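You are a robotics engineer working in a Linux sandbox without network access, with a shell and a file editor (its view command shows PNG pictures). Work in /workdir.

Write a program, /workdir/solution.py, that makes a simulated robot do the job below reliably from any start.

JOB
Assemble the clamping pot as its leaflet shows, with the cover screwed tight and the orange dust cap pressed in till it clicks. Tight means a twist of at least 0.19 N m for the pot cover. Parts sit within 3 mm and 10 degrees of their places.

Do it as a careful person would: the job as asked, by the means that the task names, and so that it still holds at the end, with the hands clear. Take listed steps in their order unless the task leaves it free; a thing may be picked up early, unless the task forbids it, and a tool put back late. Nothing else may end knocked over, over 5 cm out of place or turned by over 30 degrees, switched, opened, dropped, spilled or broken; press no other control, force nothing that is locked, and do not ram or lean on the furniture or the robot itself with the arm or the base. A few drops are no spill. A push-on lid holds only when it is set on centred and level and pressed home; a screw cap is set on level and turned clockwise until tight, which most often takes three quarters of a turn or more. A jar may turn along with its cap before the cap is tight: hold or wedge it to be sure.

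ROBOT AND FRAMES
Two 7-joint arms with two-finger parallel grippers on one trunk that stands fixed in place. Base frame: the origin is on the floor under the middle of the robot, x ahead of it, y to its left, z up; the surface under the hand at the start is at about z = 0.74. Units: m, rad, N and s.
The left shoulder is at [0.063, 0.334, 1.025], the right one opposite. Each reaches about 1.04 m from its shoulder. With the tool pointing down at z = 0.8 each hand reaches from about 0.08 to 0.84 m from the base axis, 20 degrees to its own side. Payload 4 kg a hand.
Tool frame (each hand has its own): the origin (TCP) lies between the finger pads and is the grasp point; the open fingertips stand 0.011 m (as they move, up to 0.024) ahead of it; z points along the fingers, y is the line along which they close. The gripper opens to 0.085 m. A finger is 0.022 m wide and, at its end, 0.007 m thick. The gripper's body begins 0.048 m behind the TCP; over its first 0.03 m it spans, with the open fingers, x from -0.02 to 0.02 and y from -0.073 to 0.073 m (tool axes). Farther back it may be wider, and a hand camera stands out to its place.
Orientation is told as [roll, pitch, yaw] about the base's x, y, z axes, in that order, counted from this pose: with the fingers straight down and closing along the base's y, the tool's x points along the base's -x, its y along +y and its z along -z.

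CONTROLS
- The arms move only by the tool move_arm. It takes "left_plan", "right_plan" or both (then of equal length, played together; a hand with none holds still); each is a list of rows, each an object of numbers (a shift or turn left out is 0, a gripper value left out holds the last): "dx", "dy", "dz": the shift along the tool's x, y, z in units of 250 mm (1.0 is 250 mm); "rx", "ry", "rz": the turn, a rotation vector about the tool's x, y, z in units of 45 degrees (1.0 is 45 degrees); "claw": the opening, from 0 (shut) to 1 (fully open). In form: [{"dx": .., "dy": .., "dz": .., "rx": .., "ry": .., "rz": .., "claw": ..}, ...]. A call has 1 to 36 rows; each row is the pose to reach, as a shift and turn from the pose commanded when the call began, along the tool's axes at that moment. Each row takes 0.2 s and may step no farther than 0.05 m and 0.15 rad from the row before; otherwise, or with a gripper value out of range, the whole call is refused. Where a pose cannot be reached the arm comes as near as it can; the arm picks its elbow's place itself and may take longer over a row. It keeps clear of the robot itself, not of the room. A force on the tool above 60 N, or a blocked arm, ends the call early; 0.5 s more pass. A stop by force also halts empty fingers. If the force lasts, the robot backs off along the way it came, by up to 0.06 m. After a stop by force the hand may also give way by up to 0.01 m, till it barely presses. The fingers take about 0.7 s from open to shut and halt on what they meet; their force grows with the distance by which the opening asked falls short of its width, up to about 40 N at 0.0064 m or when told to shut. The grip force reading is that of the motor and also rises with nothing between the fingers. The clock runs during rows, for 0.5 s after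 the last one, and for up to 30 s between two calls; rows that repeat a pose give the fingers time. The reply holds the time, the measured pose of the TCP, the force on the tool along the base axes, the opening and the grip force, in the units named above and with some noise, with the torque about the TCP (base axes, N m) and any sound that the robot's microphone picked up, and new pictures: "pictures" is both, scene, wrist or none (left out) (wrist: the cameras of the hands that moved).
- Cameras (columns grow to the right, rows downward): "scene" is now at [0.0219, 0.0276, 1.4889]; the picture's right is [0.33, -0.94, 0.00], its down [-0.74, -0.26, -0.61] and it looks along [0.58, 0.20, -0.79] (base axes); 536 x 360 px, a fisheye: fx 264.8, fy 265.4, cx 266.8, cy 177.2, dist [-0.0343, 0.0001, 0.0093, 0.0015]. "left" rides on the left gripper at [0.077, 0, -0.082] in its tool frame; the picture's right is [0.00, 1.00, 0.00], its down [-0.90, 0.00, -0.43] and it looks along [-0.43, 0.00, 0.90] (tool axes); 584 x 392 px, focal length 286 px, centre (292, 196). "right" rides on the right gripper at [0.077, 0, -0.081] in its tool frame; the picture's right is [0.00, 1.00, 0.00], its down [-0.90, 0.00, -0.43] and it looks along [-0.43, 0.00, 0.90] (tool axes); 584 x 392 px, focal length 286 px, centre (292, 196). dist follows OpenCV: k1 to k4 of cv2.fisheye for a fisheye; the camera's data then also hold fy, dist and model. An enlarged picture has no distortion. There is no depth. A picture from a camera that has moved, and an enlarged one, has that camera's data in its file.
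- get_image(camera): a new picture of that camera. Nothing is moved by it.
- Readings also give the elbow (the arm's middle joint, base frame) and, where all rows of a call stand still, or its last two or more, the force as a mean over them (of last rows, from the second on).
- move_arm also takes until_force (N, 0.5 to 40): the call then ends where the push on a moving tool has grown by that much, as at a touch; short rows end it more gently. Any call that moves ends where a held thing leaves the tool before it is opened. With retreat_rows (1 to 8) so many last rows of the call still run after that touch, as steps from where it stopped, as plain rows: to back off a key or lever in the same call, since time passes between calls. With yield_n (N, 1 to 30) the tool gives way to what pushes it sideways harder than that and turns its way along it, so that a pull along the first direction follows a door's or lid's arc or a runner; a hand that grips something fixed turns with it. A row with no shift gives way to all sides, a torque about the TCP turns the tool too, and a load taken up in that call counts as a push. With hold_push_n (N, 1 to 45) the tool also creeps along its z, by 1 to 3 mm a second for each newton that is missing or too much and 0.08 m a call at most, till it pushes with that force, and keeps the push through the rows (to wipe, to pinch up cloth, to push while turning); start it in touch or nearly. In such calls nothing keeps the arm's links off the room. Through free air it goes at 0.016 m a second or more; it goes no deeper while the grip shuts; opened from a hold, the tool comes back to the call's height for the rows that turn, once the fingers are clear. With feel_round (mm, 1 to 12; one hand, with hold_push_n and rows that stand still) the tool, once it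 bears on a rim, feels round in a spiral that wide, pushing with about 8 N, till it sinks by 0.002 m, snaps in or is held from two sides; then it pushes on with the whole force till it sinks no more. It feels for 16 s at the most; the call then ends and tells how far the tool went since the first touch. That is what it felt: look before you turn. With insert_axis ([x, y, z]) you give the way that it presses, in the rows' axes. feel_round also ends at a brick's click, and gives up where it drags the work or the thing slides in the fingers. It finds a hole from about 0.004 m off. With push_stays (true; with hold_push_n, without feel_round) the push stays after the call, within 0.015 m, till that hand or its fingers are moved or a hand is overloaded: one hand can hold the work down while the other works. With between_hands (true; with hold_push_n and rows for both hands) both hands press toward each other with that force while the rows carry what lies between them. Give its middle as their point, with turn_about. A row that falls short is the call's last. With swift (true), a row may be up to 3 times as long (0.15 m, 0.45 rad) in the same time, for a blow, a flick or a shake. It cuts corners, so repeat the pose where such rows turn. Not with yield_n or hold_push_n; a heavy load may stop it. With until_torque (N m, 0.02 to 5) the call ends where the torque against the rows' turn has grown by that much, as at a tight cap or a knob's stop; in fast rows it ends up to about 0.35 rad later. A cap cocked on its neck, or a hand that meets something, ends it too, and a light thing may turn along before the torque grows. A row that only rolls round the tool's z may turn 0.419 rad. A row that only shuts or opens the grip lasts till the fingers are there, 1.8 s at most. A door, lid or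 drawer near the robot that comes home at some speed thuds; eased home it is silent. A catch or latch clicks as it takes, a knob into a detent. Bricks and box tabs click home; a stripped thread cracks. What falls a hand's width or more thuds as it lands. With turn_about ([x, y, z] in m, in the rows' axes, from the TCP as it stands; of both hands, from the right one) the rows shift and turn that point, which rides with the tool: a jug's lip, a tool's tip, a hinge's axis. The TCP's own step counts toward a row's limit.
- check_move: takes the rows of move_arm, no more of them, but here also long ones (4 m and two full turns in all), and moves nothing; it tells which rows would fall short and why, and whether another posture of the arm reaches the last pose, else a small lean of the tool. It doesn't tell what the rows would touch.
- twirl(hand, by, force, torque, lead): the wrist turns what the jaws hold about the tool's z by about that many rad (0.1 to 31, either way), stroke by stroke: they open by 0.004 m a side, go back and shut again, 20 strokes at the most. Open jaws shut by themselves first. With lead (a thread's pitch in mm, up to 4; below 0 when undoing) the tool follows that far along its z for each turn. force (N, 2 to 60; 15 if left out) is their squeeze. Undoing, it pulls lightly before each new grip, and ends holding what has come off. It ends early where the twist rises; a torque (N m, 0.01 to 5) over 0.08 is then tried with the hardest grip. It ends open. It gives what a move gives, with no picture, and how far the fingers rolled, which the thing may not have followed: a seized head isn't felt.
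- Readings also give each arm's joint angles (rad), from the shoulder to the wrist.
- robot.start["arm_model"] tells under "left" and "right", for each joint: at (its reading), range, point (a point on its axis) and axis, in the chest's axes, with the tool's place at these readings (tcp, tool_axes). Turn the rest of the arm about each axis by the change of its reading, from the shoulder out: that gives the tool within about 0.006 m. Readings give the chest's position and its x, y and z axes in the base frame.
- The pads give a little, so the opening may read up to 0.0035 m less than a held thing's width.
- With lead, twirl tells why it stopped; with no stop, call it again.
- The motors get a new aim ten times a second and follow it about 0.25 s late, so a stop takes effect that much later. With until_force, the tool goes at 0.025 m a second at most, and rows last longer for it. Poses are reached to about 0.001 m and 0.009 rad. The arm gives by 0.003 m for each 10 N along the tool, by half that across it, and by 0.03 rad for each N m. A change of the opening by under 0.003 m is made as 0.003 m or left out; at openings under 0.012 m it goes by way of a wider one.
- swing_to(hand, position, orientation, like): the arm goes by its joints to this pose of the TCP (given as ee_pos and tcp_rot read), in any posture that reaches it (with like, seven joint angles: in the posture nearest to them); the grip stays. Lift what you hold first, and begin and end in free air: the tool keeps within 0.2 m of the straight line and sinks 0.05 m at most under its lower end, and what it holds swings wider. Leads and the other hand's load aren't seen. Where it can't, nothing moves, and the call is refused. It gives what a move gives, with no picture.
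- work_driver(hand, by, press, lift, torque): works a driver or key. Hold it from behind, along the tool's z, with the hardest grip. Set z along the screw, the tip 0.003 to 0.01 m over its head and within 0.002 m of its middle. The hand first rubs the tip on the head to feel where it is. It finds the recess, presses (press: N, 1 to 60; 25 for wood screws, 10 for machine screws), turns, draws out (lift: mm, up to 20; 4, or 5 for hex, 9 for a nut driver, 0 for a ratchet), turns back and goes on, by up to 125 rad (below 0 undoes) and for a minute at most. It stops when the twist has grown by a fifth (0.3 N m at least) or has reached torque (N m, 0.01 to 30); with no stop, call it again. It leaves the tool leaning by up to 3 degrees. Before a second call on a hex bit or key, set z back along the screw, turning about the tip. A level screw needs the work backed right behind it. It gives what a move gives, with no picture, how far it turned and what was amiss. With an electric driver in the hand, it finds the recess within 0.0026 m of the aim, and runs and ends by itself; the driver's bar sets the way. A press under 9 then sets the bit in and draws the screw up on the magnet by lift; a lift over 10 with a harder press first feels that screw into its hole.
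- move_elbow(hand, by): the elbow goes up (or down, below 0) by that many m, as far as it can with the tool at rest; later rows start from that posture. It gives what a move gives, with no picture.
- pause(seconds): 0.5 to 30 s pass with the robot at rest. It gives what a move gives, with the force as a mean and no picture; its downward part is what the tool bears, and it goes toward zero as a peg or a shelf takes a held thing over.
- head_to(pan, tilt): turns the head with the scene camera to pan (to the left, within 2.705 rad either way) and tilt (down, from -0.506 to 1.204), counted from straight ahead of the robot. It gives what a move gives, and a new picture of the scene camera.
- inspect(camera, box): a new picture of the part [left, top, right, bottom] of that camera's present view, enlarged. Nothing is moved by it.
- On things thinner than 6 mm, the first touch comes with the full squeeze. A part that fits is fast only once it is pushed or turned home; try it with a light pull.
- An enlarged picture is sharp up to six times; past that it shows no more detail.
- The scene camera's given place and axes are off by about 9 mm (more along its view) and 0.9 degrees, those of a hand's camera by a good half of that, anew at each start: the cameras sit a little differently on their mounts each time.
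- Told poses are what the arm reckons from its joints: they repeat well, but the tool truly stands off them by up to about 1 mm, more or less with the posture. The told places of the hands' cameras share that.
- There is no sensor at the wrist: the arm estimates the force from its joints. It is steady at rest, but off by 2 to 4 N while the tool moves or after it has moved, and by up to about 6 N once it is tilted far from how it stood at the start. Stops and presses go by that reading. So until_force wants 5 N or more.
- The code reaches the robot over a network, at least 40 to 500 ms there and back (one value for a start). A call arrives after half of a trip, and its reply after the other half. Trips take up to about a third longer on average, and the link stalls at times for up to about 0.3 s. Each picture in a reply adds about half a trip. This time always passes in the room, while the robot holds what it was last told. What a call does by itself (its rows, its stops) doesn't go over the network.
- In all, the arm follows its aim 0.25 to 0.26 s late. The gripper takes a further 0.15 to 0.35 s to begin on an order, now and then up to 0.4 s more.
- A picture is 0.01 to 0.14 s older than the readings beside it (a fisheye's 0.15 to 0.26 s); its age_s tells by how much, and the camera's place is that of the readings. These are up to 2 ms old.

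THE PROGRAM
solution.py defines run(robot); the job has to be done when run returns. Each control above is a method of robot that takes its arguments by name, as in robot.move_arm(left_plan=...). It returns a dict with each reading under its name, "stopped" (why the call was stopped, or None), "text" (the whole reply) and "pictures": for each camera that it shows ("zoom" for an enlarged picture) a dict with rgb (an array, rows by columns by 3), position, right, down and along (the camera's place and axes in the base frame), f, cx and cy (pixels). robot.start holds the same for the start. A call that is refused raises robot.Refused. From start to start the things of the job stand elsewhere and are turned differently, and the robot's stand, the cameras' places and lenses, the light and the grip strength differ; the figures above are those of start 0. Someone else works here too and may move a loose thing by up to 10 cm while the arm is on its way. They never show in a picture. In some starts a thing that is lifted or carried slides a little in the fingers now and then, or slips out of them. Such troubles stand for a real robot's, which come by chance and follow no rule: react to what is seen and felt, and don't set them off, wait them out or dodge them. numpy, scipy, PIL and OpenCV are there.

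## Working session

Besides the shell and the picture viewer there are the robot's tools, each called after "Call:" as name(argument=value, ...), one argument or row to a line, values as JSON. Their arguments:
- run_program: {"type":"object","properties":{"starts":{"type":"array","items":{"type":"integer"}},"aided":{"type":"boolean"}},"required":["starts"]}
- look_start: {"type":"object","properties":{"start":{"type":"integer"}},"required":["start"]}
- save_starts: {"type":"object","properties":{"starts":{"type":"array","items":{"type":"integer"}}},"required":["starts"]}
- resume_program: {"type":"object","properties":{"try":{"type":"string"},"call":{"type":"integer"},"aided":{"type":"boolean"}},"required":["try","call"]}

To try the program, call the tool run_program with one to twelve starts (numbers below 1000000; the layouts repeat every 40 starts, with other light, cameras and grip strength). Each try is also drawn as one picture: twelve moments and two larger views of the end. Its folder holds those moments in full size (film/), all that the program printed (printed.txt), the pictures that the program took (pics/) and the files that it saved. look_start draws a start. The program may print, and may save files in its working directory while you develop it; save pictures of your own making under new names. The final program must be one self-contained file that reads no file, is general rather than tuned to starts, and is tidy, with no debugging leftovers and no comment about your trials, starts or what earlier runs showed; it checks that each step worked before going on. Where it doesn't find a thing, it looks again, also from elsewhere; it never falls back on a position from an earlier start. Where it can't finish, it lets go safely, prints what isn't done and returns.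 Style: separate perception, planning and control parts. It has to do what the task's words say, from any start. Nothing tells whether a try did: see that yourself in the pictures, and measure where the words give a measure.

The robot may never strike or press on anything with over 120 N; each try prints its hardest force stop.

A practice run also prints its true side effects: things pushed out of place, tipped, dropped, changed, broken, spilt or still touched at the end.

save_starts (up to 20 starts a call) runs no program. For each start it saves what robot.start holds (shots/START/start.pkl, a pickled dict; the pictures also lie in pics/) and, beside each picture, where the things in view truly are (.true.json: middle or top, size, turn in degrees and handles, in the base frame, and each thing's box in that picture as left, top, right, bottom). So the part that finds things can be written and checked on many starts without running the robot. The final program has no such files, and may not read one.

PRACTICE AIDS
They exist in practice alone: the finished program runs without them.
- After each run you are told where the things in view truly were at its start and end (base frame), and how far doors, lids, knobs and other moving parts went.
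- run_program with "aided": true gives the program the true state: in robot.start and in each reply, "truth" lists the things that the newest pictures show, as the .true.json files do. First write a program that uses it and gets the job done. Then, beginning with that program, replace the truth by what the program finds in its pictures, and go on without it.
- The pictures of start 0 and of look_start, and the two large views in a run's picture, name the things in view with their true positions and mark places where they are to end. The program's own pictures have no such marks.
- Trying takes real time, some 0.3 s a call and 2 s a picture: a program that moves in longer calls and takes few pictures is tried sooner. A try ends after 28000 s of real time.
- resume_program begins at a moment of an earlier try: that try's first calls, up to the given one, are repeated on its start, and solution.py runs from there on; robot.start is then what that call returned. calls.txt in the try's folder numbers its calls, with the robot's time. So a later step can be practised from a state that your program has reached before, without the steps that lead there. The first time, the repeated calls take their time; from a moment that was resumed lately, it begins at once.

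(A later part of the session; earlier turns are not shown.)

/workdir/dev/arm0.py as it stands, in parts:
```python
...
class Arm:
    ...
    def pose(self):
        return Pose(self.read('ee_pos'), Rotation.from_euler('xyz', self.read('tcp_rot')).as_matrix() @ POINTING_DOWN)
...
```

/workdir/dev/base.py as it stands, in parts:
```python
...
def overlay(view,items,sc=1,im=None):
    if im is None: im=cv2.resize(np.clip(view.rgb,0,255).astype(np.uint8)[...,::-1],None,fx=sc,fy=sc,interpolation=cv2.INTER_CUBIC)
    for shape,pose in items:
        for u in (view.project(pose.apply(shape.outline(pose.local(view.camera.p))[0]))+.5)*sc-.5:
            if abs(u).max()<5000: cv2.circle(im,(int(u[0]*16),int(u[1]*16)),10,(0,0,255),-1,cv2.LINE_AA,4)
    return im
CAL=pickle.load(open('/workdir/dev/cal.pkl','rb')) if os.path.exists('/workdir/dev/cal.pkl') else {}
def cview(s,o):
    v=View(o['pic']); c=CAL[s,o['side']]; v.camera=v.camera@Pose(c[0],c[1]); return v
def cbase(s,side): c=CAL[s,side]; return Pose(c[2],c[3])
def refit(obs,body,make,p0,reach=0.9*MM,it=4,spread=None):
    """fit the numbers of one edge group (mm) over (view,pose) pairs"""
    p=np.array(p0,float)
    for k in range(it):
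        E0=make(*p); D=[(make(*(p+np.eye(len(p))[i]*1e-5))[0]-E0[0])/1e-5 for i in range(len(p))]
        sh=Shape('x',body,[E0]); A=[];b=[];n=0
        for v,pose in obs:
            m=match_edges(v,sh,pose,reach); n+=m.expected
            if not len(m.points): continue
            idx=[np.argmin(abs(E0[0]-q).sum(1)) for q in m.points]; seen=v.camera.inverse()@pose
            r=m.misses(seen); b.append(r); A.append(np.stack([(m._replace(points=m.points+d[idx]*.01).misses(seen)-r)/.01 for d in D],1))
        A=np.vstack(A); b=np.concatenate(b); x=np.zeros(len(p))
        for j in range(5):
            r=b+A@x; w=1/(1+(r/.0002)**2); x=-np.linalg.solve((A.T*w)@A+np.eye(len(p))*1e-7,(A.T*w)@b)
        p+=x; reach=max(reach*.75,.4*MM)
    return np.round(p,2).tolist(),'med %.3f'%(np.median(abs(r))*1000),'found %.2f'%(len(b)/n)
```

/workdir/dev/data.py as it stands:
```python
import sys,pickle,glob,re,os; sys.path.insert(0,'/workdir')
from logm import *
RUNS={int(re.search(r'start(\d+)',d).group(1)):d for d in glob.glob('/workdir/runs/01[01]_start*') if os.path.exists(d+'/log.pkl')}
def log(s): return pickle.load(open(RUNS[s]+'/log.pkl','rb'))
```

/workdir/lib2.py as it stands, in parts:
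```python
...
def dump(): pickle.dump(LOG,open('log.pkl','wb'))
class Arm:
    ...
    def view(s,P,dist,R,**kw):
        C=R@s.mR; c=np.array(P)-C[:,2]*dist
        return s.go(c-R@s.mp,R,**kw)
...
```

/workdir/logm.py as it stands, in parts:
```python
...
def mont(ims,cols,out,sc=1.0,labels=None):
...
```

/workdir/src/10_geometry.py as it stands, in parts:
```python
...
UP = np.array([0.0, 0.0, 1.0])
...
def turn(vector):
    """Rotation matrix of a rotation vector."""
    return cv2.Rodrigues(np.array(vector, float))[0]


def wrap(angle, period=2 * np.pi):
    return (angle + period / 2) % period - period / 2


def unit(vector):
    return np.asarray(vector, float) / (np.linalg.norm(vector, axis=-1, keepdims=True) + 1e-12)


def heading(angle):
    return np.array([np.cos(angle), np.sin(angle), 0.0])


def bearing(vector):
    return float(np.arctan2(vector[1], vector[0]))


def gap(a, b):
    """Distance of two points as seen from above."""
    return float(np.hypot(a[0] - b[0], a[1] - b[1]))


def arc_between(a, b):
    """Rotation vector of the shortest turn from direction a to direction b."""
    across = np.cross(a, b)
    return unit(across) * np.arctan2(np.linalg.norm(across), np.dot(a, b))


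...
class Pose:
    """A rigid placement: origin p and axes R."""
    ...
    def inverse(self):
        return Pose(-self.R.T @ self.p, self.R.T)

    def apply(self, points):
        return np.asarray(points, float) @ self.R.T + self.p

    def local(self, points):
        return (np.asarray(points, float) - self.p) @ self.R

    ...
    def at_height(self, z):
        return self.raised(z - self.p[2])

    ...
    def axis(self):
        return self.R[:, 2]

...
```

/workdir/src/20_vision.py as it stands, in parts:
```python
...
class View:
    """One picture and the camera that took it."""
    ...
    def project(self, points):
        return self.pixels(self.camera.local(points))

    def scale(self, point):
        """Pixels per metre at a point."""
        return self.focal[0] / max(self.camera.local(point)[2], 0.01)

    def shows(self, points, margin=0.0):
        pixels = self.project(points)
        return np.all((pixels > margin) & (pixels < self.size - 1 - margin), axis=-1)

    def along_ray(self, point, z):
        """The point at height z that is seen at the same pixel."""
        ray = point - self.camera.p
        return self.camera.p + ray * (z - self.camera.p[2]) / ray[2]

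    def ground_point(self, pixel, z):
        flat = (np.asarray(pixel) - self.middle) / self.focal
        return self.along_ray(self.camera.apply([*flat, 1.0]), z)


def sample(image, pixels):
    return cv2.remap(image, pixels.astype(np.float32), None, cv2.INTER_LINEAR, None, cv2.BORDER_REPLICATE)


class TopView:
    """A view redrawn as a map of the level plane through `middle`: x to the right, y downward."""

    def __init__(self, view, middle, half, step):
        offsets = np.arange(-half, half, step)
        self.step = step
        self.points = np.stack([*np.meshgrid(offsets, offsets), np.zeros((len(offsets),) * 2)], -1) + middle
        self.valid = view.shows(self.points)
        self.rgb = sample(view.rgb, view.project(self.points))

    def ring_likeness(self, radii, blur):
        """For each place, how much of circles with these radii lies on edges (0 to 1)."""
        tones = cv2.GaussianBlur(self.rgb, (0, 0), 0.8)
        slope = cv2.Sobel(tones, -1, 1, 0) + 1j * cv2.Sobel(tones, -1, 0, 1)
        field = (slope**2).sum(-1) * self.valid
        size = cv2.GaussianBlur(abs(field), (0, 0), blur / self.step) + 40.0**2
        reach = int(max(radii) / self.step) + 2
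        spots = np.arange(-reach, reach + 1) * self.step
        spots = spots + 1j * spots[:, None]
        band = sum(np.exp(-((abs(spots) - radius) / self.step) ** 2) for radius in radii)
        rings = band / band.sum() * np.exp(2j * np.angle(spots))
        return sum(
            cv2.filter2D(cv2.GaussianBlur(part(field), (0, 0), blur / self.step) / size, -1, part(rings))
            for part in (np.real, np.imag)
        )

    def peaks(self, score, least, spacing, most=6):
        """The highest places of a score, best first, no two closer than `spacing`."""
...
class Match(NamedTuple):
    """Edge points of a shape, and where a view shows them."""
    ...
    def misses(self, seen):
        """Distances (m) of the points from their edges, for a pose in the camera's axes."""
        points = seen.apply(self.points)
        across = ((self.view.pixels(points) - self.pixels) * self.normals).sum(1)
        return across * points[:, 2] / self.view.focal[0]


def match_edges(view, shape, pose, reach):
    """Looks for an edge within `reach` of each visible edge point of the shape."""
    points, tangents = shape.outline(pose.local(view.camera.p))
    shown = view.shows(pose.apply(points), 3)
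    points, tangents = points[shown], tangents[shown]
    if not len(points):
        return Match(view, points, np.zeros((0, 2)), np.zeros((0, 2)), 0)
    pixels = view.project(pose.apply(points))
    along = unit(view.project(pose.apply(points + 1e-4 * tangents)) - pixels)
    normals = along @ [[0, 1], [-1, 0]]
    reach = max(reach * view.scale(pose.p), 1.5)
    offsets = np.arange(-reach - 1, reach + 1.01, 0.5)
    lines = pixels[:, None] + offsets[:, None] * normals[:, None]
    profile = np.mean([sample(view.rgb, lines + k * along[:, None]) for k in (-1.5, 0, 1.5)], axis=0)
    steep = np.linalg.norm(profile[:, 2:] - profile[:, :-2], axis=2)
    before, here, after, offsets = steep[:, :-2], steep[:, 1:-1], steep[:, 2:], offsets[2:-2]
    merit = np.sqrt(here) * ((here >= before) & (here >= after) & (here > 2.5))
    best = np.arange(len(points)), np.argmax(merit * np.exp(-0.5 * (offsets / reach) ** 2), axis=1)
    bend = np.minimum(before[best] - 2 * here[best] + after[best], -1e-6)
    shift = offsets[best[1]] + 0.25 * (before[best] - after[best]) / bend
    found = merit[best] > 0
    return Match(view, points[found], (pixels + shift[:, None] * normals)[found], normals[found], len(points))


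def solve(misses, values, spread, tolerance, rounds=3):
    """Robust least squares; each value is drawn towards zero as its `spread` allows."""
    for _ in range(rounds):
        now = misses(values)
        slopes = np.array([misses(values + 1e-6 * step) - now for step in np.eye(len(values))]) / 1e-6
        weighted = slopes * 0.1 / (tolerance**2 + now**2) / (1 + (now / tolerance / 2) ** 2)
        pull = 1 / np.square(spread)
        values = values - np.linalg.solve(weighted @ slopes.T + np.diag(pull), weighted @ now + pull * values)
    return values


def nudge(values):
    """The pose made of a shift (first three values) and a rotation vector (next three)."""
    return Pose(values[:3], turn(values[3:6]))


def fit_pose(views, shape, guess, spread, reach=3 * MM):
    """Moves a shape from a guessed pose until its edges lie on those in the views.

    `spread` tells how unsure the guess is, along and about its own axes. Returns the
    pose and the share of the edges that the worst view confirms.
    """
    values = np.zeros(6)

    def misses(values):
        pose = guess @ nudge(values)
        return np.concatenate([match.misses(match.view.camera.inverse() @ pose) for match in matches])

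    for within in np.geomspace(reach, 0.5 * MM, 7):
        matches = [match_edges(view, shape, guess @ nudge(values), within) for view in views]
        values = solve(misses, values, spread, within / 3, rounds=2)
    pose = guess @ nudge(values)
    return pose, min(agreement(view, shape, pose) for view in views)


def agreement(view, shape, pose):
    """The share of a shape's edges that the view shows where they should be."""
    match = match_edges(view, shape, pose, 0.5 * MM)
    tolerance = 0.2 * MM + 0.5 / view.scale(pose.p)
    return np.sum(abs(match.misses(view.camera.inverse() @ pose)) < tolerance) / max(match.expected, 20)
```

View /workdir/v/a.png

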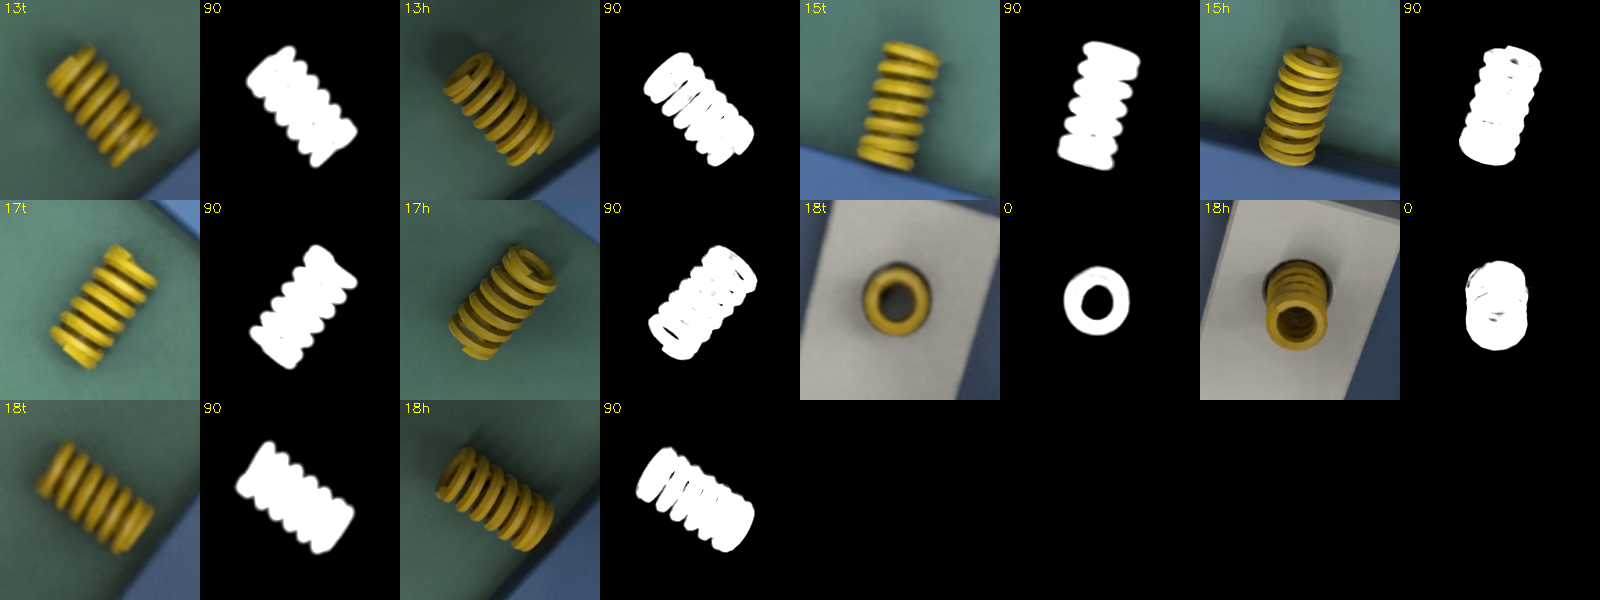

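```bash
cd /workdir; cat > src/15_kit.py <<'E'
# ======================================================================================
# The kit: shapes and measures
# ======================================================================================

MM = 0.001
TABLE_TOP = 0.740
BOARD_TOP = TABLE_TOP + 8 * MM


class Prism(NamedTuple):
    """An upright box with rounded corners; with no half sides it is a cylinder."""

    low: float
    high: float
    radius: float = 0.0
    half: tuple = (0.0, 0.0)
    at: tuple = (0.0, 0.0)
    yaw: float = 0.0

    def aside(self, points):
        """Signed distance of points from the prism as seen from above."""
        x, y = points[..., 0] - self.at[0], points[..., 1] - self.at[1]
        cos, sin = np.cos(self.yaw), np.sin(self.yaw)
        u, v = abs(cos * x + sin * y) - self.half[0], abs(cos * y - sin * x) - self.half[1]
        outside = np.hypot(np.maximum(u, 0), np.maximum(v, 0))
        return outside + np.minimum(np.maximum(u, v), 0) - self.radius

    def holds(self, points, depth):
        z = points[..., 2]
        return (self.aside(points) < -depth) & (z > self.low + depth) & (z < self.high - depth)

    def placed(self, pose):
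        """An upright prism round this one, once it is moved to the pose (exact if that is level)."""
        ends = pose.apply([[*self.at, self.low], [*self.at, self.high]])
        sag = self.radius * np.sin(pose.tilt)
        heights = ends[:, 2].min() - sag, ends[:, 2].max() + sag
        middle = tuple(ends[:, :2].mean(0))
        if pose.tilt < 0.01:
            return Prism(*heights, self.radius, self.half, middle, self.yaw + pose.yaw)
        rounding = self.radius * np.cos(pose.tilt)
        half = gap(*ends) / 2, self.radius - rounding
        return Prism(*heights, rounding, half, middle, bearing(pose.axis))


def cylinder(radius, low, high, at=(0, 0)):
    """A cylinder from measures in mm."""
    return Prism(low * MM, high * MM, radius * MM, at=(at[0] * MM, at[1] * MM))


def box(half, low, high, at=(0, 0)):
    """A box from measures in mm."""
    return Prism(low * MM, high * MM, 0.0, (half[0] * MM, half[1] * MM), (at[0] * MM, at[1] * MM))


def circle(radius, z, at=(0, 0)):
    """Points and tangents along a circular edge, from measures in mm."""
    angles = np.linspace(0, 2 * np.pi, 24 + int(1.4 * radius), endpoint=False)
    outward = np.stack([np.cos(angles), np.sin(angles), 0 * angles], axis=1)
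    return np.stack([(radius * outward + [*at, z]) * MM, np.cross(UP, outward)])


def rectangle(half, z, at=(0, 0)):
    """Points and tangents along the edges of a level rectangle, from measures in mm."""
    corners = np.array([(1, 1, 0), (-1, 1, 0), (-1, -1, 0), (1, -1, 0)]) * [*half, 0] + [*at, z]
    sides = [np.linspace(corners[k - 1], corners[k], 18)[1:-1] * MM for k in range(4)]
    return np.hstack([np.stack([side, unit(np.gradient(side, axis=0))]) for side in sides])


class Shape:
    """A solid body, the hollows in it, and the sharp edges that a camera can find on it."""

    def __init__(self, body, edges, hollows=()):
        self.body, self.edges, self.hollows = body, np.hstack(edges), hollows

    def edges_from(self, eye, up):
        return self.edges

    def outline(self, pose, eye):
        """Points and tangents of the edges that can be seen from `eye`, in the shape's axes."""
        eye = pose.local(eye)
        edges = self.edges_from(eye, UP @ pose.R)
        steps = np.array([1, 2, 4, 7, 10, 14, 19, 25, 35]) * MM
        sight = edges[0] + steps[:, None, None] * unit(eye - edges[0])
        hidden = np.any([prism.holds(sight, 0.15 * MM) for prism in self.body], axis=(0, 1))
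        return edges[:, ~hidden]


class Part(Shape):
    """A loose, round part. Its origin is its middle and its z axis is its axis.

    `grip` is its width where it is held and `tips` are the heights, best first, at which the
    fingertips may stand on it (mm).
    """

    def __init__(self, name, body, edges, grip, tips, hollows=()):
        super().__init__(body, edges, hollows)
        self.name, self.grip, self.tips = name, grip * MM, np.array(tips) * MM
        self.radius = max(prism.radius for prism in body)
        self.half_height = max(prism.high for prism in body)
        self.small = self.radius < 10 * MM
        rims = [circle(prism.radius / MM, z / MM)[0] for prism in body for z in (prism.low, prism.high)]
        self.surface = np.vstack(rims)

    def stance(self, axes):
        """The height of the middle over a level support, for the part turned like this."""
        return -float((self.surface @ axes[2]).min())


class Ball(Part):
    """A mirror ball. Its edges are its contour and the image of the horizon on it."""

    def edges_from(self, eye, up):
        sight = unit(eye)
        ring = self.edges[0] / self.radius
        contour = ring @ turn(arc_between(UP, sight)).T
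        horizon = unit(sight + ring @ turn(arc_between(UP, up)).T - 0.15 * up)
        loops = [np.stack([loop, np.roll(loop, 1, 0) - np.roll(loop, -1, 0)]) for loop in (contour, horizon)]
        return np.hstack(loops) * self.radius

    def outline(self, pose, eye):
        return self.edges_from(pose.local(eye), UP @ pose.R)


CORNERS = np.array([(1, 1), (-1, 1), (-1, -1), (1, -1)])
SPRING_POCKETS = 15 * CORNERS
BALL_POCKETS = [20.1 * heading(k * 2 * np.pi / 3)[:2] for k in range(3)]
PINS = 44 * CORNERS[1::2]
RACKS = [((17, 87.5), (45, 212.5)), ((13, 65), (-5, 215)), ((20, 20), (-85, -150))]

# The base and the board share their origin: the middle of the base's underside.
BASE = Shape(
    body=[box((55, 55), 0, 11.5), cylinder(33, 11, 21), cylinder(31.4, 11, 22), cylinder(7.5, 22, 46.5),
          cylinder(6, 22, 48)],
    edges=[rectangle((55, 55), 0.3), rectangle((55.1, 55.1), 11.2), circle(31.4, 22.2), circle(6, 48),
           *(circle(7, 21.9, at) for at in SPRING_POCKETS), *(circle(3, 11.4, at) for at in PINS)],
    hollows=[cylinder(7, 13, 22, at) for at in SPRING_POCKETS],
)
BOARD_SLAB = box((149, 339), -8, 0, (-30, 0))
BOARD = Shape(
    body=[BOARD_SLAB, *(box(half, 0, 12, at) for half, at in RACKS)],
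    edges=[rectangle(half, 11.9, at) for half, at in RACKS],
    hollows=[*(cylinder(7, 4, 12, (45, 145 + 45 * k)) for k in range(4)),
             *(cylinder(6, 8, 12, (-5, 170 + 45 * k)) for k in range(3)), cylinder(10.6, 4, 12, (-85, -150))],
)

SPRING = Part(
    "spring", [cylinder(6, -11, 11)],
    [circle(5.95, 9.5), circle(5.95, -9.5), circle(5.2, 11), circle(5.2, -11)],
    grip=12, tips=[2.5, 4.5],
)
PISTON = Part(
    "piston", [cylinder(28.3, -8.5, 2.4), cylinder(11.2, 2, 7.5), cylinder(10.2, 2, 8.5)],
    [circle(28.35, 2.5), circle(8.25, 8.5), circle(10.25, 8.6), circle(11.3, 3)],
    grip=56, tips=[-6, -4, -2.5],
)
CAGE = Part(
    "cage", [cylinder(28.8, -5.5, 4.9), cylinder(28.3, -5.5, 5.5)],
    [circle(28.4, 5.5), circle(11.9, 5.5), *(circle(6.8, 5.5, at) for at in BALL_POCKETS)],
    grip=58, tips=[-2.5, -0.5, 1.5], hollows=[cylinder(6.8, -1.5, 5.5, at) for at in BALL_POCKETS],
)
BALL = Ball("ball", [cylinder(6, -6, 6)], [circle(6, 0)], grip=12, tips=[-3, -1, 1.2, 2.2])
COVER = Part(
    "cover", [cylinder(38, -35, 19), cylinder(36, -35, 21), cylinder(24.9, 21, 35)],
    [circle(10.2, 35.2), circle(24.9, 35.2), circle(36.1, 21.2), circle(38.1, 18.8)],
    grip=51.5, tips=[23.5, 26],
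)
CAP = Part(
    "dust cap", [cylinder(10, -11.5, 11.5), cylinder(11, -1, 10.5), cylinder(15, -3.5, -0.5)],
    [circle(10, 12), circle(11, 10.5), circle(15, -0.4), circle(15.15, -2.8)],
    grip=22, tips=[1.5, 3.5],
)

# Where the middles of the parts belong (m): in the base's axes, the balls in the cage's.
SPRING_SEATS = [Pose(np.r_[at, 24] * MM) for at in SPRING_POCKETS]
PISTON_SEAT = Pose([0, 0, 43.5 * MM])
CAGE_SEAT = Pose([0, 0, 51.5 * MM])
BALL_SEATS = [Pose(np.r_[at, 4.5] * MM) for at in BALL_POCKETS]
COVER_SET_ON = Pose([0, 0, 52 * MM])
COVER_SEAT = Pose([0, 0, 47 * MM])
CAP_SEAT = Pose([0, 0, 85.5 * MM])
THREAD_PITCH_MM = 1.5
E
python - <<'E'
s=open('/workdir/src/20_vision.py').read()
a=s.index('class TopView:'); b=s.index('    def ring_likeness')
s=s[:a]+'''def tints(rgb):
    """How much redder, and how much bluer, than green the pixels are (log ratios)."""
    red, green, blue = np.moveaxis(np.log(rgb + 10), -1, 0)
    return red - green, blue - green


def has_colour(rgb, colour):
    (least_red, most_red), (least_blue, most_blue) = colour
    red, blue = tints(rgb)
    return (red > least_red) & (red < most_red) & (blue > least_blue) & (blue < most_blue)


YELLOW = (-0.05, 0.42), (-9, -0.5)
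BRASS = (-0.1, 0.42), (-9, -0.1)
ORANGE = (0.45, 1.0), (-0.7, -0.1)
BLUE = (-9, -0.12), (0.14, 9)
GREY = (-0.15, 0.15), (-0.14, 0.16)


class TopView:
    """A view redrawn as a map of a level plane, with x to the right and y downward."""

    def __init__(self, view, z, step, bounds=None):
        if bounds is None:
            corners = [view.ground_point(view.size * (corner + 1) / 2, z)[:2] for corner in CORNERS]
            corners = np.clip(corners, view.camera.p[:2] - 0.45, view.camera.p[:2] + 0.45)
            bounds = corners.min(0), corners.max(0)
        x, y = np.meshgrid(*(np.arange(low, high, step) for low, high in zip(*bounds)))
        self.step, self.points = step, np.stack([x, y, np.full_like(x, z)], axis=-1)
        pixels = view.project(self.points)
        self.valid = view.contains(pixels)
        self.rgb = sample(view.rgb, pixels)

    def read(self, image, points):
        """The values of a map at these places."""
        return sample(image.astype(np.float32), (points[..., :2] - self.points[0, 0, :2]) / self.step)

    def spots(self, radius):
        """Offsets (m, as complex numbers) of the pixels round a place."""
        reach = int(radius / self.step) + 2
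        line = np.arange(-reach, reach + 1) * self.step
        return line + 1j * line[:, None]

    def mean(self, image, inner, outer):
        """For each place, the mean of a map between two distances from it."""
        distance = abs(self.spots(outer))
        band = (distance >= inner) & (distance <= outer)
        return cv2.filter2D(image.astype(np.float32), -1, band / band.sum())

'''+s[b:]
s=s.replace('''        reach = int(max(radii) / self.step) + 2
        spots = np.arange(-reach, reach + 1) * self.step
        spots = spots + 1j * spots[:, None]
''','''        spots = self.spots(max(radii))
''')
s=s.replace('''    def shows(self, points, margin=0.0):
        pixels = self.project(points)
        return np.all((pixels > margin) & (pixels < self.size - 1 - margin), axis=-1)
''','''    def contains(self, pixels, margin=0.0):
        return np.all((pixels > margin) & (pixels < self.size - 1 - margin), axis=-1)

    def shows(self, point, radius):
        """Whether a round thing lies wholly in the picture."""
        return bool(self.contains(self.project(point), radius * self.scale(point)))

    @cached_property
    def yellow(self):
        return has_colour(self.rgb, YELLOW).astype(np.uint8)

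    def silhouette(self, points, margin):
        """A mask of the convex hull of some points, grown by a margin."""
        hull = cv2.convexHull(np.round(self.project(points)).astype(np.int32))
        mask = cv2.fillConvexPoly(np.zeros(self.size[::-1], np.uint8), hull, 1)
        return cv2.polylines(mask, [hull], True, 1, 1 + int(2 * margin * self.scale(points[0])))
''')
s=s.replace('''    points, tangents = shape.outline(pose.local(view.camera.p))
    shown = view.shows(pose.apply(points), 3)
''','''    points, tangents = shape.outline(pose, view.camera.p)
    shown = view.contains(view.project(pose.apply(points)), 3)
''')
s=s.replace('''def solve(misses''','''def match_hull(view, shape, pose, reach):
    """Compares how far a shape, and the yellow within `reach` of it, extend in each direction."""
    points, normals = shape.edges[0], circle(8, 0)[1, :, :2]
    pixels = view.project(pose.apply(points))
    margin = reach + 2 / view.scale(pose.p)
    blob = cv2.findNonZero(view.yellow & view.silhouette(pose.apply(points), margin))
    if blob is None:
        return Match(view, points[:0], normals[:0], normals[:0], len(normals))
    hull = cv2.convexHull(blob)[:, 0]
    farthest = np.argmax(pixels @ normals.T, axis=0)
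    seen = hull[np.argmax(hull @ normals.T, axis=0)]
    beyond = ((seen - pixels[farthest]) * normals).sum(1) / view.scale(pose.p)
    found = (beyond < reach + 0.7 / view.scale(pose.p)) & (beyond > -2 * reach) & view.contains(seen, 1)
    return Match(view, points[farthest][found], seen[found], normals[found], len(normals))


def match(view, shape, pose, reach):
    return (match_hull if shape is SPRING else match_edges)(view, shape, pose, reach)


def solve(misses''')
s=s.replace("[match.misses(match.view.camera.inverse() @ pose) for match in matches]","[found.misses(found.view.camera.inverse() @ pose) for found in matches]")
s=s.replace("matches = [match_edges(view, shape, guess","matches = [match(view, shape, guess")
s=s[:s.index('def agreement')]+'''def agreement(view, shape, pose):
    """The share of a shape's edges that the view shows where they should be."""
    found = match(view, shape, pose, 0.5 * MM)
    tolerance = (0.4 if shape is SPRING else 0.2) * MM + 0.5 / view.scale(pose.p)
    return np.sum(abs(found.misses(view.camera.inverse() @ pose)) < tolerance) / max(found.expected, 30)
'''
open('/workdir/src/20_vision.py','w').write(s)
s=open('/workdir/dev/base.py').read()
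s=s.replace("shape.outline(pose.local(view.camera.p))","shape.outline(pose,view.camera.p)").replace("Shape('x',body,[E0])","Shape(body,[E0])")
open('/workdir/dev/base.py','w').write(s)
E
cat > dev/imports.py <<'E'
from functools import cached_property
from typing import NamedTuple

import cv2
import numpy as np
from scipy.spatial.transform import Rotation
E
cat > /tmp/a.py <<'E'
import sys; sys.path.insert(0,'/workdir/dev')
from base import *
T=[];F=[];ims=[];lab=[]
for s in sorted(RUNS):
    L=log(s); balls=[np.array(o['target']['centre']) for t,o in L if t.startswith('top:steel')]
    for t,o in L[1:]:
        if (s,o['side']) not in CAL or t[0] not in 'st': continue
        v=cview(s,o); top=TopView(v,.754,.5*MM); B=cbase(s,o['side'])
        white=top.rgb.min(-1); peak=top.mean(white,0,1.1*MM)
        ring=np.max([cv2.warpAffine(peak,np.float32([[1,0,x],[0,1,y]]),peak.shape[::-1]) for x,y in circle(3.9,0)[0,::2,:2]/top.step],0)
        glint=(peak-ring)/(peak+30)
        rl=cv2.dilate(top.ring_likeness([4.6*MM,6*MM],.5*MM),np.ones((7,7))); grey=top.mean(has_colour(top.rgb,GREY),1.5*MM,3.2*MM); mid=top.mean(white,2.2*MM,3.5*MM)
        ps=top.peaks(glint,.08,7*MM,14); got=set()
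        for p in ps:
            d=[gap(v.along_ray(p,b[2]),b) for b in balls]; f=[float(top.read(x,p[None,None])[0,0]) for x in(glint,rl,grey,peak,mid)]
            if not v.shows(p,.006): continue
            if min(d)<.003: T.append(f+[t[0]=='s']); got.add(int(np.argmin(d)))
            else:
                F.append(f)
                if f[0]>.1 and f[1]>.2 and f[2]>.4 and min(gap(B.apply([*q*MM,0]),v.along_ray(p,.76)) for q in PINS)>.004:
                    h=int(v.scale(p)*.015); ims.append(cv2.resize(cv2.getRectSubPix(v.rgb,(2*h,2*h),tuple(map(float,v.project(p)))),(100,100)).astype(np.uint8)[...,::-1].copy()); lab.append('%d %.2f %.2f'%(s,f[0],f[1]))
        for k,b in enumerate(balls):
            if v.shows(b,.008) and k not in got: print('miss',s,t,b,top.read(cv2.dilate(glint,np.ones((5,5))),v.along_ray(b,.754)[None,None]))
T=np.array(T);F=np.array(F); print(len(T),len(F))
for k in(0,1): print(np.round(np.percentile(T[T[:,-1]==k],[0,3,10,50,100],axis=0),2))
mont(ims[:90],15,'v/a.png',1,lab)
E
python /tmp/a.py
```

```text
miss 13 survey1 [0.461 0.213 0.754] [[-0.01566016]]
miss 13 top:die spring:1 [0.713 0.212 0.754] [[-0.20635505]]
117 373
[[  0.29   0.49   0.98 161.94  86.66   0.  ]
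 [  0.31   0.51   0.99 167.14  97.16   0.  ]
 [  0.33   0.6    1.   177.15 102.5    0.  ]
 [  0.38   0.74   1.   203.56 118.51   0.  ]
 [  0.45   0.88   1.   222.77 142.67   0.  ]]
[[  0.22   0.44   1.   153.81  99.12   1.  ]
 [  0.26   0.48   1.   155.93 100.23   1.  ]
 [  0.28   0.51   1.   161.42 108.4    1.  ]
 [  0.32   0.64   1.   192.28 121.67   1.  ]
 [  0.41   0.84   1.   218.91 139.72   1.  ]]
```

View /workdir/v/a.png

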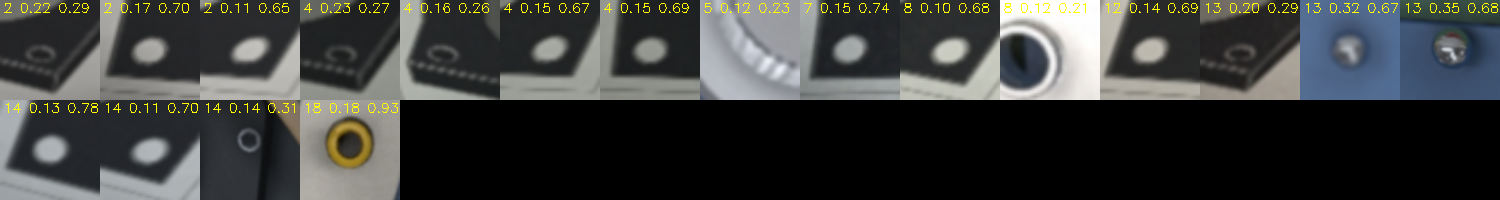

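```bash
cd /workdir; python - <<'E'
s=open('/workdir/src/20_vision.py').read()
a=s.index('def fit_pose'); b=s.index('def agreement')
s=s[:a]+'''def fit_pose(views, shape, guess, spread, reach, axes=np.eye(3)):
    """Moves a shape from a guessed pose until its edges lie on those in the views.

    `spread` tells how unsure the guess is, along and about the given axes. Returns the
    pose and the share of its edges that the worst view confirms.
    """

    def moved(values):
        return Pose(guess.p + axes @ values[:3], turn(axes @ values[3:]) @ guess.R)

    def misses(values):
        pose = moved(values)
        return np.concatenate([found.misses(found.view.camera.inverse() @ pose) for found in matches])

    values = np.zeros(6)
    for within in np.geomspace(reach, 0.5 * MM, 7):
        matches = [match(view, shape, moved(values), within) for view in views]
        values = solve(misses, values, np.add(spread, 1e-6), within / 3, rounds=2)
    return moved(values), min(agreement(view, shape, moved(values)) for view in views)


'''+s[b:]
a=s.index('def nudge'); b=s.index('def fit_pose')
s=s[:a]+s[b:]
open('/workdir/src/20_vision.py','w').write(s)
E
cat > src/25_finding.py <<'E'
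# ======================================================================================
# Perception: finding the board and the parts
# ======================================================================================


def find_board(view):
    """The rough pose of the base, from the blue board in a picture of the head camera."""
    top = TopView(view, BOARD_TOP, 4 * MM, bounds=((0.1, -1.0), (1.3, 1.0)))
    blue = (has_colour(top.rgb, BLUE) & top.valid).astype(np.uint8)
    outline = largest_patch(top, cv2.morphologyEx(blue, cv2.MORPH_OPEN, np.ones((3, 3))))
    if outline is None:
        return None
    middle, sides, degrees = cv2.minAreaRect(outline)
    if not np.allclose(sorted(sides), 2 * np.array(BOARD_SLAB.half), atol=0.04):
        return None
    axes = turn(UP * wrap(np.radians(degrees + 90 * (sides[0] > sides[1])), np.pi))
    return Pose([*middle, BOARD_TOP] - axes @ [*BOARD_SLAB.at, 0], axes)


def find_leaflet(view, base):
    """A wall along the foot of the leaflet behind the board, in the base's axes, or None."""
    top = TopView(view, TABLE_TOP, 4 * MM, bounds=(base.p[:2] + (0.08, -0.6), base.p[:2] + (0.3, 0.3)))
    paper = (has_colour(top.rgb, GREY) & top.valid & (top.rgb.min(-1) > 110)).astype(np.uint8)
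    outline = largest_patch(top, cv2.morphologyEx(paper, cv2.MORPH_CLOSE, np.ones((5, 5))))
    if outline is None or np.ptp(outline[:, 1]) < 0.15:
        return None
    points = base.local(np.c_[outline, np.zeros(len(outline))])
    yaw = max(np.arange(-0.6, 0.6, 0.02), key=lambda yaw: np.mean(heights(points, yaw) < 0.015))
    along = points @ heading(yaw + np.pi / 2)
    foot = (points @ heading(yaw)).min()
    ends = np.percentile(along[heights(points, yaw) < 0.03], [0, 100])
    middle = (foot + 0.1) * heading(yaw) + ends.mean() * heading(yaw + np.pi / 2)
    return Prism(0.0, 0.27, 0.0, (0.1, max(np.ptp(ends), 0.42) / 2 + 0.02), tuple(middle[:2]), yaw)


def heights(points, yaw):
    """How far each point lies beyond the foremost one, in a direction."""
    beyond = points @ heading(yaw)
    return beyond - beyond.min()


def largest_patch(top, mask):
    """The outline (x, y) of the largest patch of a mask, or None."""
    outlines = cv2.findContours(mask, cv2.RETR_EXTERNAL, cv2.CHAIN_APPROX_NONE)[0]
    if not outlines:
        return None
    columns, rows = max(outlines, key=cv2.contourArea)[:, 0].T
    return top.points[rows, columns, :2].astype(np.float32)


def find_base(view, rough):
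    """The pose of the base as one close view shows it, or None."""
    top = TopView(view, BOARD_TOP + 22 * MM, MM)
    score = top.ring_likeness([32 * MM], 1.2 * MM) * top.mean(has_colour(top.rgb, GREY), 35 * MM, 50 * MM)
    fits = [
        fit_pose([view], BASE, Pose(point, rough.R).at_height(BOARD_TOP), [5 * MM, 5 * MM, 0.01, 0.015, 0.015, 0.05],
                 4 * MM)
        for point in top.peaks(score, 0.25, 0.03, most=2)
    ]
    pose, quality = max(fits, key=lambda fit: fit[1], default=(None, 0))
    return pose if quality > 0.4 else None


def calibrate(views, poses):
    """Finds how a hand's camera sits askew on its mount, from views of the base taken all round.

    `poses` are the poses of the base that the single views show. Returns the correction of
    the camera, the pose of the base, and the share of its edges that the views then confirm.
    """
    guess = Pose(np.mean([pose.p for pose in poses], axis=0), turn(UP * poses[0].yaw)).at_height(BOARD_TOP)
    spread = [5 * MM, 5 * MM, 0.01, 0.01, 0.01, 0.01, 0.03, 0.03, 0.1]

    def unpack(values):
        return Pose(values[:3], turn(values[3:6])), guess @ Pose([*values[6:8], 0], turn(UP * values[8]))

    def misses(values):
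        skew, base = unpack(values)
        return np.concatenate([found.misses((found.view.camera @ skew).inverse() @ base) for found in matches])

    values = np.zeros(9)
    for reach, tolerance in [(0.5, 20), (0.5, 2), (2, 0.7), (1, 0.3), (0.5, 0.2)]:
        matches = [match(view, BASE, pose, reach * MM) for view, pose in zip(views, poses)]
        values = solve(misses, values, spread, tolerance * MM)
        skew, base = unpack(values)
        if tolerance < 10:
            poses = [view.camera @ (view.camera @ skew).inverse() @ base for view in views]
    return skew, base, np.mean([agreement(view, BASE, pose) for view, pose in zip(views, poses)])


class Sighting:
    """A part, and where it was last seen or put."""

    def __init__(self, part, pose, quality=1.0):
        self.part, self.pose, self.quality = part, pose, quality

    def solids(self):
        return [prism.placed(self.pose) for prism in self.part.body]

    @property
    def lies(self):
        return self.part is SPRING and self.pose.tilt > np.pi / 4


class Bench:
    """What is known about the work place: its fixed things, the loose parts and the fitted ones."""

    def __init__(self, base, walls):
        self.base, self.walls = base, walls
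        self.loose, self.fitted = [], []

    def solids(self, without=None):
        fixed = [prism.placed(self.base) for prism in BOARD.body + BASE.body + self.walls]
        return fixed + [prism for seen in self.loose + self.fitted if seen is not without for prism in seen.solids()]

    def support(self, points, part):
        """The height of the surface that would bear a part with its middle over these points."""
        discs = [seen for seen in self.loose + self.fitted if not seen.part.small and seen.part is not part]
        bearers = [(BOARD, self.base), (BASE, self.base)] + [(seen.part, seen.pose) for seen in discs if part.small]
        level = np.full(np.shape(points)[:-1], TABLE_TOP)
        for shape, pose in bearers:
            tops = [np.where(solid.aside(points) < 0, solid.high, 0) for solid in placed(shape.body, pose)]
            surface = np.max(tops, axis=0)
            for hollow in placed(shape.hollows, pose) if part.small else []:
                surface = np.where(hollow.aside(points) < -3.5 * MM, hollow.low, surface)
            level = np.maximum(level, surface)
        return level

    def resting(self, view, point, part, axes=np.eye(3), above=0.0):
        """The pose of a part at rest whose middle, or a point `above` it, is seen at `point`."""
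        levels = np.arange(TABLE_TOP + 0.1, TABLE_TOP - 2 * MM, -MM)
        ray = np.array([view.along_ray(point, z) for z in levels + part.stance(axes) + above])
        first = np.argmax(self.support(ray, part) > levels - 0.5 * MM)
        return Pose(ray[first] - UP * above, axes)

    def update(self, view, level=BOARD_TOP):
        """Replaces what was known about the loose parts in a view by what it shows."""
        earlier, self.loose = self.loose, [seen for seen in self.loose if not view.shows(seen.pose.p, seen.part.radius)]
        fresh = []
        for finder in (find_discs, find_springs, find_balls):
            for seen in finder(view, self, level):
                if not any(same_thing(view, seen, other) for other in self.fitted + fresh):
                    self.loose = [other for other in self.loose if not same_thing(view, seen, other)] + [seen]
                    fresh.append(seen)
        return fresh


def placed(prisms, pose):
    return [prism.placed(pose) for prism in prisms]


def same_thing(view, seen, other):
    apart = gap(view.along_ray(seen.pose.p, other.pose.p[2]), other.pose.p)
    return (seen.part is other.part or not (seen.part.small or other.part.small)) and apart < 1.4 * seen.part.radius


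# For each disc: the height of its face, the circles on it, its colour and where that shows (mm).
DISC_LOOKS = {
    CAGE: (5.5, [28.4, 12], BRASS, (13, 27)),
    PISTON: (2.5, [28.4], GREY, (13, 26)),
    COVER: (35, [25, 10.2], GREY, (12, 23)),
    CAP: (0, [15], ORANGE, (0, 12)),
}


def find_discs(view, bench, level):
    """Finds the cage, the piston, the cover and the dust cap by their round edges."""
    found = []
    for part, (face, radii, colour, band) in DISC_LOOKS.items():
        top = TopView(view, level + part.half_height + face * MM, 0.8 * MM)
        tinted = top.mean(has_colour(top.rgb, colour), *np.multiply(band, MM)) > (0.15 if part is CAGE else 0.7)
        score = top.ring_likeness(np.multiply(radii, MM), 1.5 * MM) * tinted
        for point in top.peaks(score, 0.2, part.radius, most=3):
            axes = cage_axes(top, point) if part is CAGE else np.eye(3)
            guess = Pose(point - UP * face * MM, axes)
            fits = [fit_pose([view], part, guess, [6 * MM, 6 * MM, 8 * MM, tilt, tilt, 0.1], 4 * MM) for tilt in (0, 0.15)]
            pose, quality = max(fits, key=lambda fit: fit[1] - 0.3 * fit[0].tilt)
            if quality > 0.6:
                found.append(Sighting(part, pose, quality))
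    return sorted(found, key=lambda seen: -seen.quality)


def cage_axes(top, middle):
    """How the cage with its middle here is turned, by where its three pockets are."""
    pockets = top.ring_likeness([6.8 * MM], MM)
    turns = [turn(UP * yaw) for yaw in np.arange(0, 2 * np.pi / 3, 0.04)]
    places = np.array([[middle + axes @ seat.p for seat in BALL_SEATS] for axes in turns])
    return turns[np.argmax(top.read(pockets, places).sum(1))]


SPRING_ATTITUDES = [np.eye(3)] + [turn(np.pi / 2 * heading(yaw)) for yaw in np.arange(0, np.pi, np.pi / 12)]


def find_springs(view, bench, level):
    """Finds the springs, standing or lying, by the shape of the yellow patches."""
    yellow = view.yellow.copy()
    for seen in bench.loose + bench.fitted:
        if seen.part is CAGE:
            yellow[view.silhouette(seen.pose.apply(CAGE.surface), MM) > 0] = 0
    found = []
    for _ in range(10):
        _, labels, stats, middles = cv2.connectedComponentsWithStats(yellow)
        if len(stats) < 2:
            break
        patch = 1 + np.argmax(stats[1:, cv2.CC_STAT_AREA])
        point = view.ground_point(middles[patch], level + 0.01)
        if stats[patch, cv2.CC_STAT_AREA] < (6 * MM * view.scale(point)) ** 2:
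            break
        guesses = [slide_spring(view, bench, yellow, bench.resting(view, point, SPRING, axes)) for axes in SPRING_ATTITUDES]
        guess, overlap = max(guesses, key=lambda pair: pair[1])
        pose, quality = fit_pose([view], SPRING, guess, [3 * MM, 3 * MM, MM, 0.03, 0.03, 0.2], 1.5 * MM)
        if overlap > 0.5 and quality > 0.4:
            found.append(Sighting(SPRING, pose, quality))
            yellow[view.silhouette(pose.apply(SPRING.surface), MM) > 0] = 0
        else:
            yellow[labels == patch] = 0
    return found


def slide_spring(view, bench, yellow, pose):
    """Slides a spring's silhouette to where it best covers the yellow; returns pose and overlap."""
    body, halo = (view.silhouette(pose.apply(SPRING.surface), margin) for margin in (0, 2 * MM))
    bore = np.logical_and(*(view.silhouette(pose.apply(circle(3.5, z)[0]), 0) for z in (-11, 11)))
    middle, reach = tuple(np.round(view.project(pose.p))), int(0.016 * view.scale(pose.p))
    pattern = cv2.getRectSubPix(np.float32(2.0 * body - halo - 2.0 * bore), (2 * reach + 1,) * 2, middle)
    window = cv2.getRectSubPix(np.float32(yellow), (4 * reach + 1,) * 2, middle)
    _, overlap, _, corner = cv2.minMaxLoc(cv2.matchTemplate(window, pattern, cv2.TM_CCORR))
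    point = view.ground_point(view.project(pose.p) + corner - reach, pose.p[2])
    return bench.resting(view, point, SPRING, pose.R), overlap / max(np.sum(pattern > 0), 1)


def find_balls(view, bench, level):
    """Finds the balls: a glint in the middle of a grey, round patch."""
    top = TopView(view, level + BALL.radius, 0.5 * MM)
    whiteness = top.rgb.min(-1)
    glint = top.mean(whiteness, 0, 1.1 * MM)
    around = cv2.dilate(glint, np.uint8(abs(abs(top.spots(4 * MM)) - 3.9 * MM) < 0.3 * MM))
    rounded = cv2.dilate(top.ring_likeness([4.6 * MM, 6 * MM], 0.5 * MM), np.ones((7, 7))) > 0.33
    grey = (top.mean(has_colour(top.rgb, GREY), 1.5 * MM, 3.2 * MM) > 0.85) & (glint > 120)
    pins = bench.base.apply(np.c_[PINS, [11.4, 11.4]] * MM)
    found = []
    for point in top.peaks((glint - around) / (glint + 30) * rounded * grey, 0.17, 8 * MM):
        if all(gap(view.along_ray(point, pin[2]), pin) > 4 * MM for pin in pins):
            guess = bench.resting(view, point, BALL)
            pose, quality = fit_pose([view], BALL, guess, [2 * MM, 2 * MM, 0, 0, 0, 0], 1.5 * MM)
            if quality > 0.35:
                found.append(Sighting(BALL, bench.resting(view, pose.p, BALL), quality))
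    return found


def measure(views, bench, seen):
    """Refines a sighting from two directions; one that is all but level on its support is made so."""
    part = seen.part
    tilt = 0.0 if part is BALL else 0.15
    pose, quality = fit_pose(views, part, seen.pose, [3 * MM, 3 * MM, 4 * MM, tilt, tilt, 0.1], 2.5 * MM)
    axis = pose.axis * np.sign(pose.axis[2] or 1) if part is SPRING else pose.axis
    level = unit(axis * [1, 1, 0]) if seen.lies else UP
    flat = Pose(pose.p, turn(arc_between(axis, level)) @ pose.R)
    flat = flat.at_height(float(bench.support(pose.p, part)) + part.stance(flat.R))
    if np.linalg.norm(axis - level) < (0.12 if part.small else 0.07) and abs(flat.p[2] - pose.p[2]) < 2 * MM:
        pose, quality = fit_pose(views, part, flat, [2 * MM, 2 * MM, 0, 0, 0, 0.1], MM)
    return Sighting(part, pose, quality)
E
cat > dev/t_find.py <<'E'
import sys; sys.path.insert(0,'/workdir/dev')
from base import *
import time
N={'die spring':SPRING,'pot piston':PISTON,'ball cage':CAGE,'steel ball':BALL,'pot cover':COVER,'dust cap':CAP}
C={}; E={}; ims=[];lab=[]; scenes=[]
def crop(v,items,p,t):
    h=int(v.scale(p)*.04); im=overlay(v,items,100/h); ims.append(cv2.getRectSubPix(im,(200,200),tuple(map(float,v.project(p)*100/h)))); lab.append(t)
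for s in sorted(RUNS):
    L=log(s); B=np.array([t['centre'] for t in L[0][1]['truth'] if t['name']=='clamping pot base'][0])
    sv=View(L[0][1]['pic']); rough=find_board(sv); wall=find_leaflet(sv,rough); t0=time.time()
    im=bgr(L[0][1]['pic']).copy()
    if wall:
        P=rough.apply(Pose([*wall.at,0],turn(UP*wall.yaw)).apply(rectangle(np.array(wall.half)*1000,-8)[0]))
        for u in sv.project(P): cv2.circle(im,tuple(map(int,u)),1,(0,0,255),-1)
    scenes.append(im[60:250,150:430])
    msg=f'{s}: board {np.round((rough.p-B)[:2]*1000)} {rough.yaw:.2f}'
    for side in('right','left'):
        V=[View(o['pic']) for t,o in L if t.startswith('cal') and o['side']==side]; P=[find_base(v,rough) for v in V]
        V,P=zip(*[(v,p) for v,p in zip(V,P) if p]); skew,base,q=calibrate(V,P); msg+=f' {side[0]} n{len(V)} q{q:.2f}'
        CAL[s,side]=(skew.p,skew.R,base.p,base.R); bench=Bench(Pose(base.p),[])
        truth=[(N[o['target']['name']],np.array(o['target']['centre'])) for t,o in L if t.startswith('top') and o['side']==side]
        for k,(t,o) in enumerate(L):
            if t[:3] not in('sur','top') or o['side']!=side: continue
            v=cview(s,o); fresh=bench.update(v)
            now=[(N[x['name']],np.array(x['centre'])) for x in (o['truth'] or []) if x['name'] in N]+truth
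            for f in fresh:
                d=min([gap(c,f.pose.p) for p,c in now if p is f.part],default=1)
                if d>.008: crop(v,[(f.part,f.pose)],f.pose.p,f'{s} FALSE {f.part.name} {f.quality:.2f}')
                else: E.setdefault((t[:3],f.part.name),[]).append([d*1000,f.quality])
            for p,c in truth:
                if v.shows(c,p.radius) and not any(f.part is p and gap(c,f.pose.p)<.008 for f in fresh): crop(v,[],c,f'{s} MISS {p.name} {t[:3]}')
            if t.startswith('top'):
                T=o['target']; c=np.array(T['centre']); f=[f for f in fresh if f.part is N[T['name']] and gap(f.pose.p,c)<.008]
                if f:
                    h=cview(s,L[k+1][1]); m=measure([v,h],bench,f[0]); tl=np.degrees(m.pose.tilt)-T['tilt'] if m.part is not BALL else 0
                    e=(m.pose.p-base.p-(c-[B[0],B[1],.748]))*1000
                    E.setdefault(('two',m.part.name),[]).append([np.hypot(*e[:2]),m.quality,abs(e[2]),abs(tl)])
                    if np.linalg.norm(e)>2.5 or abs(tl)>4 or m.quality<.5: crop(h,[(m.part,m.pose)],c,f'{s} {np.round(e)} {tl:.0f} {m.quality:.2f}')
    print(msg,'%.0fs'%(time.time()-t0))
for k in sorted(E): a=np.array(E[k]); print(k,len(a),'med',np.round(np.median(a,0),2),'max',np.round(a.max(0),2),'minq %.2f'%a[:,1].min())
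pickle.dump(CAL,open('/workdir/dev/cal.pkl','wb'))
mont(ims[:48],8,'/workdir/v/a.png',1,lab); mont(scenes,5,'/workdir/v/b.png')
E
python dev/t_find.py
```

```text
1: board [-4. 16.] 0.00 r n4 q0.92 l n4 q0.96 5s
2: board [ 26. -14.] 0.01 r n4 q0.95 l n4 q0.94 5s
3: board [-22.  -5.] -0.01 r n4 q0.95 l n4 q0.97 5s
4: board [ 6. -0.] 0.00 r n4 q0.94 l n4 q0.95 5sTraceback (most recent call last):
  File "/workdir/dev/t_find.py", line 19, in <module>
    V,P=zip(*[(v,p) for v,p in zip(V,P) if p]); skew,base,q=calibrate(V,P); msg+=f' {side[0]} n{len(V)} q{q:.2f}'
    ^^^
ValueError: not enough values to unpack (expected 2, got 0)
```

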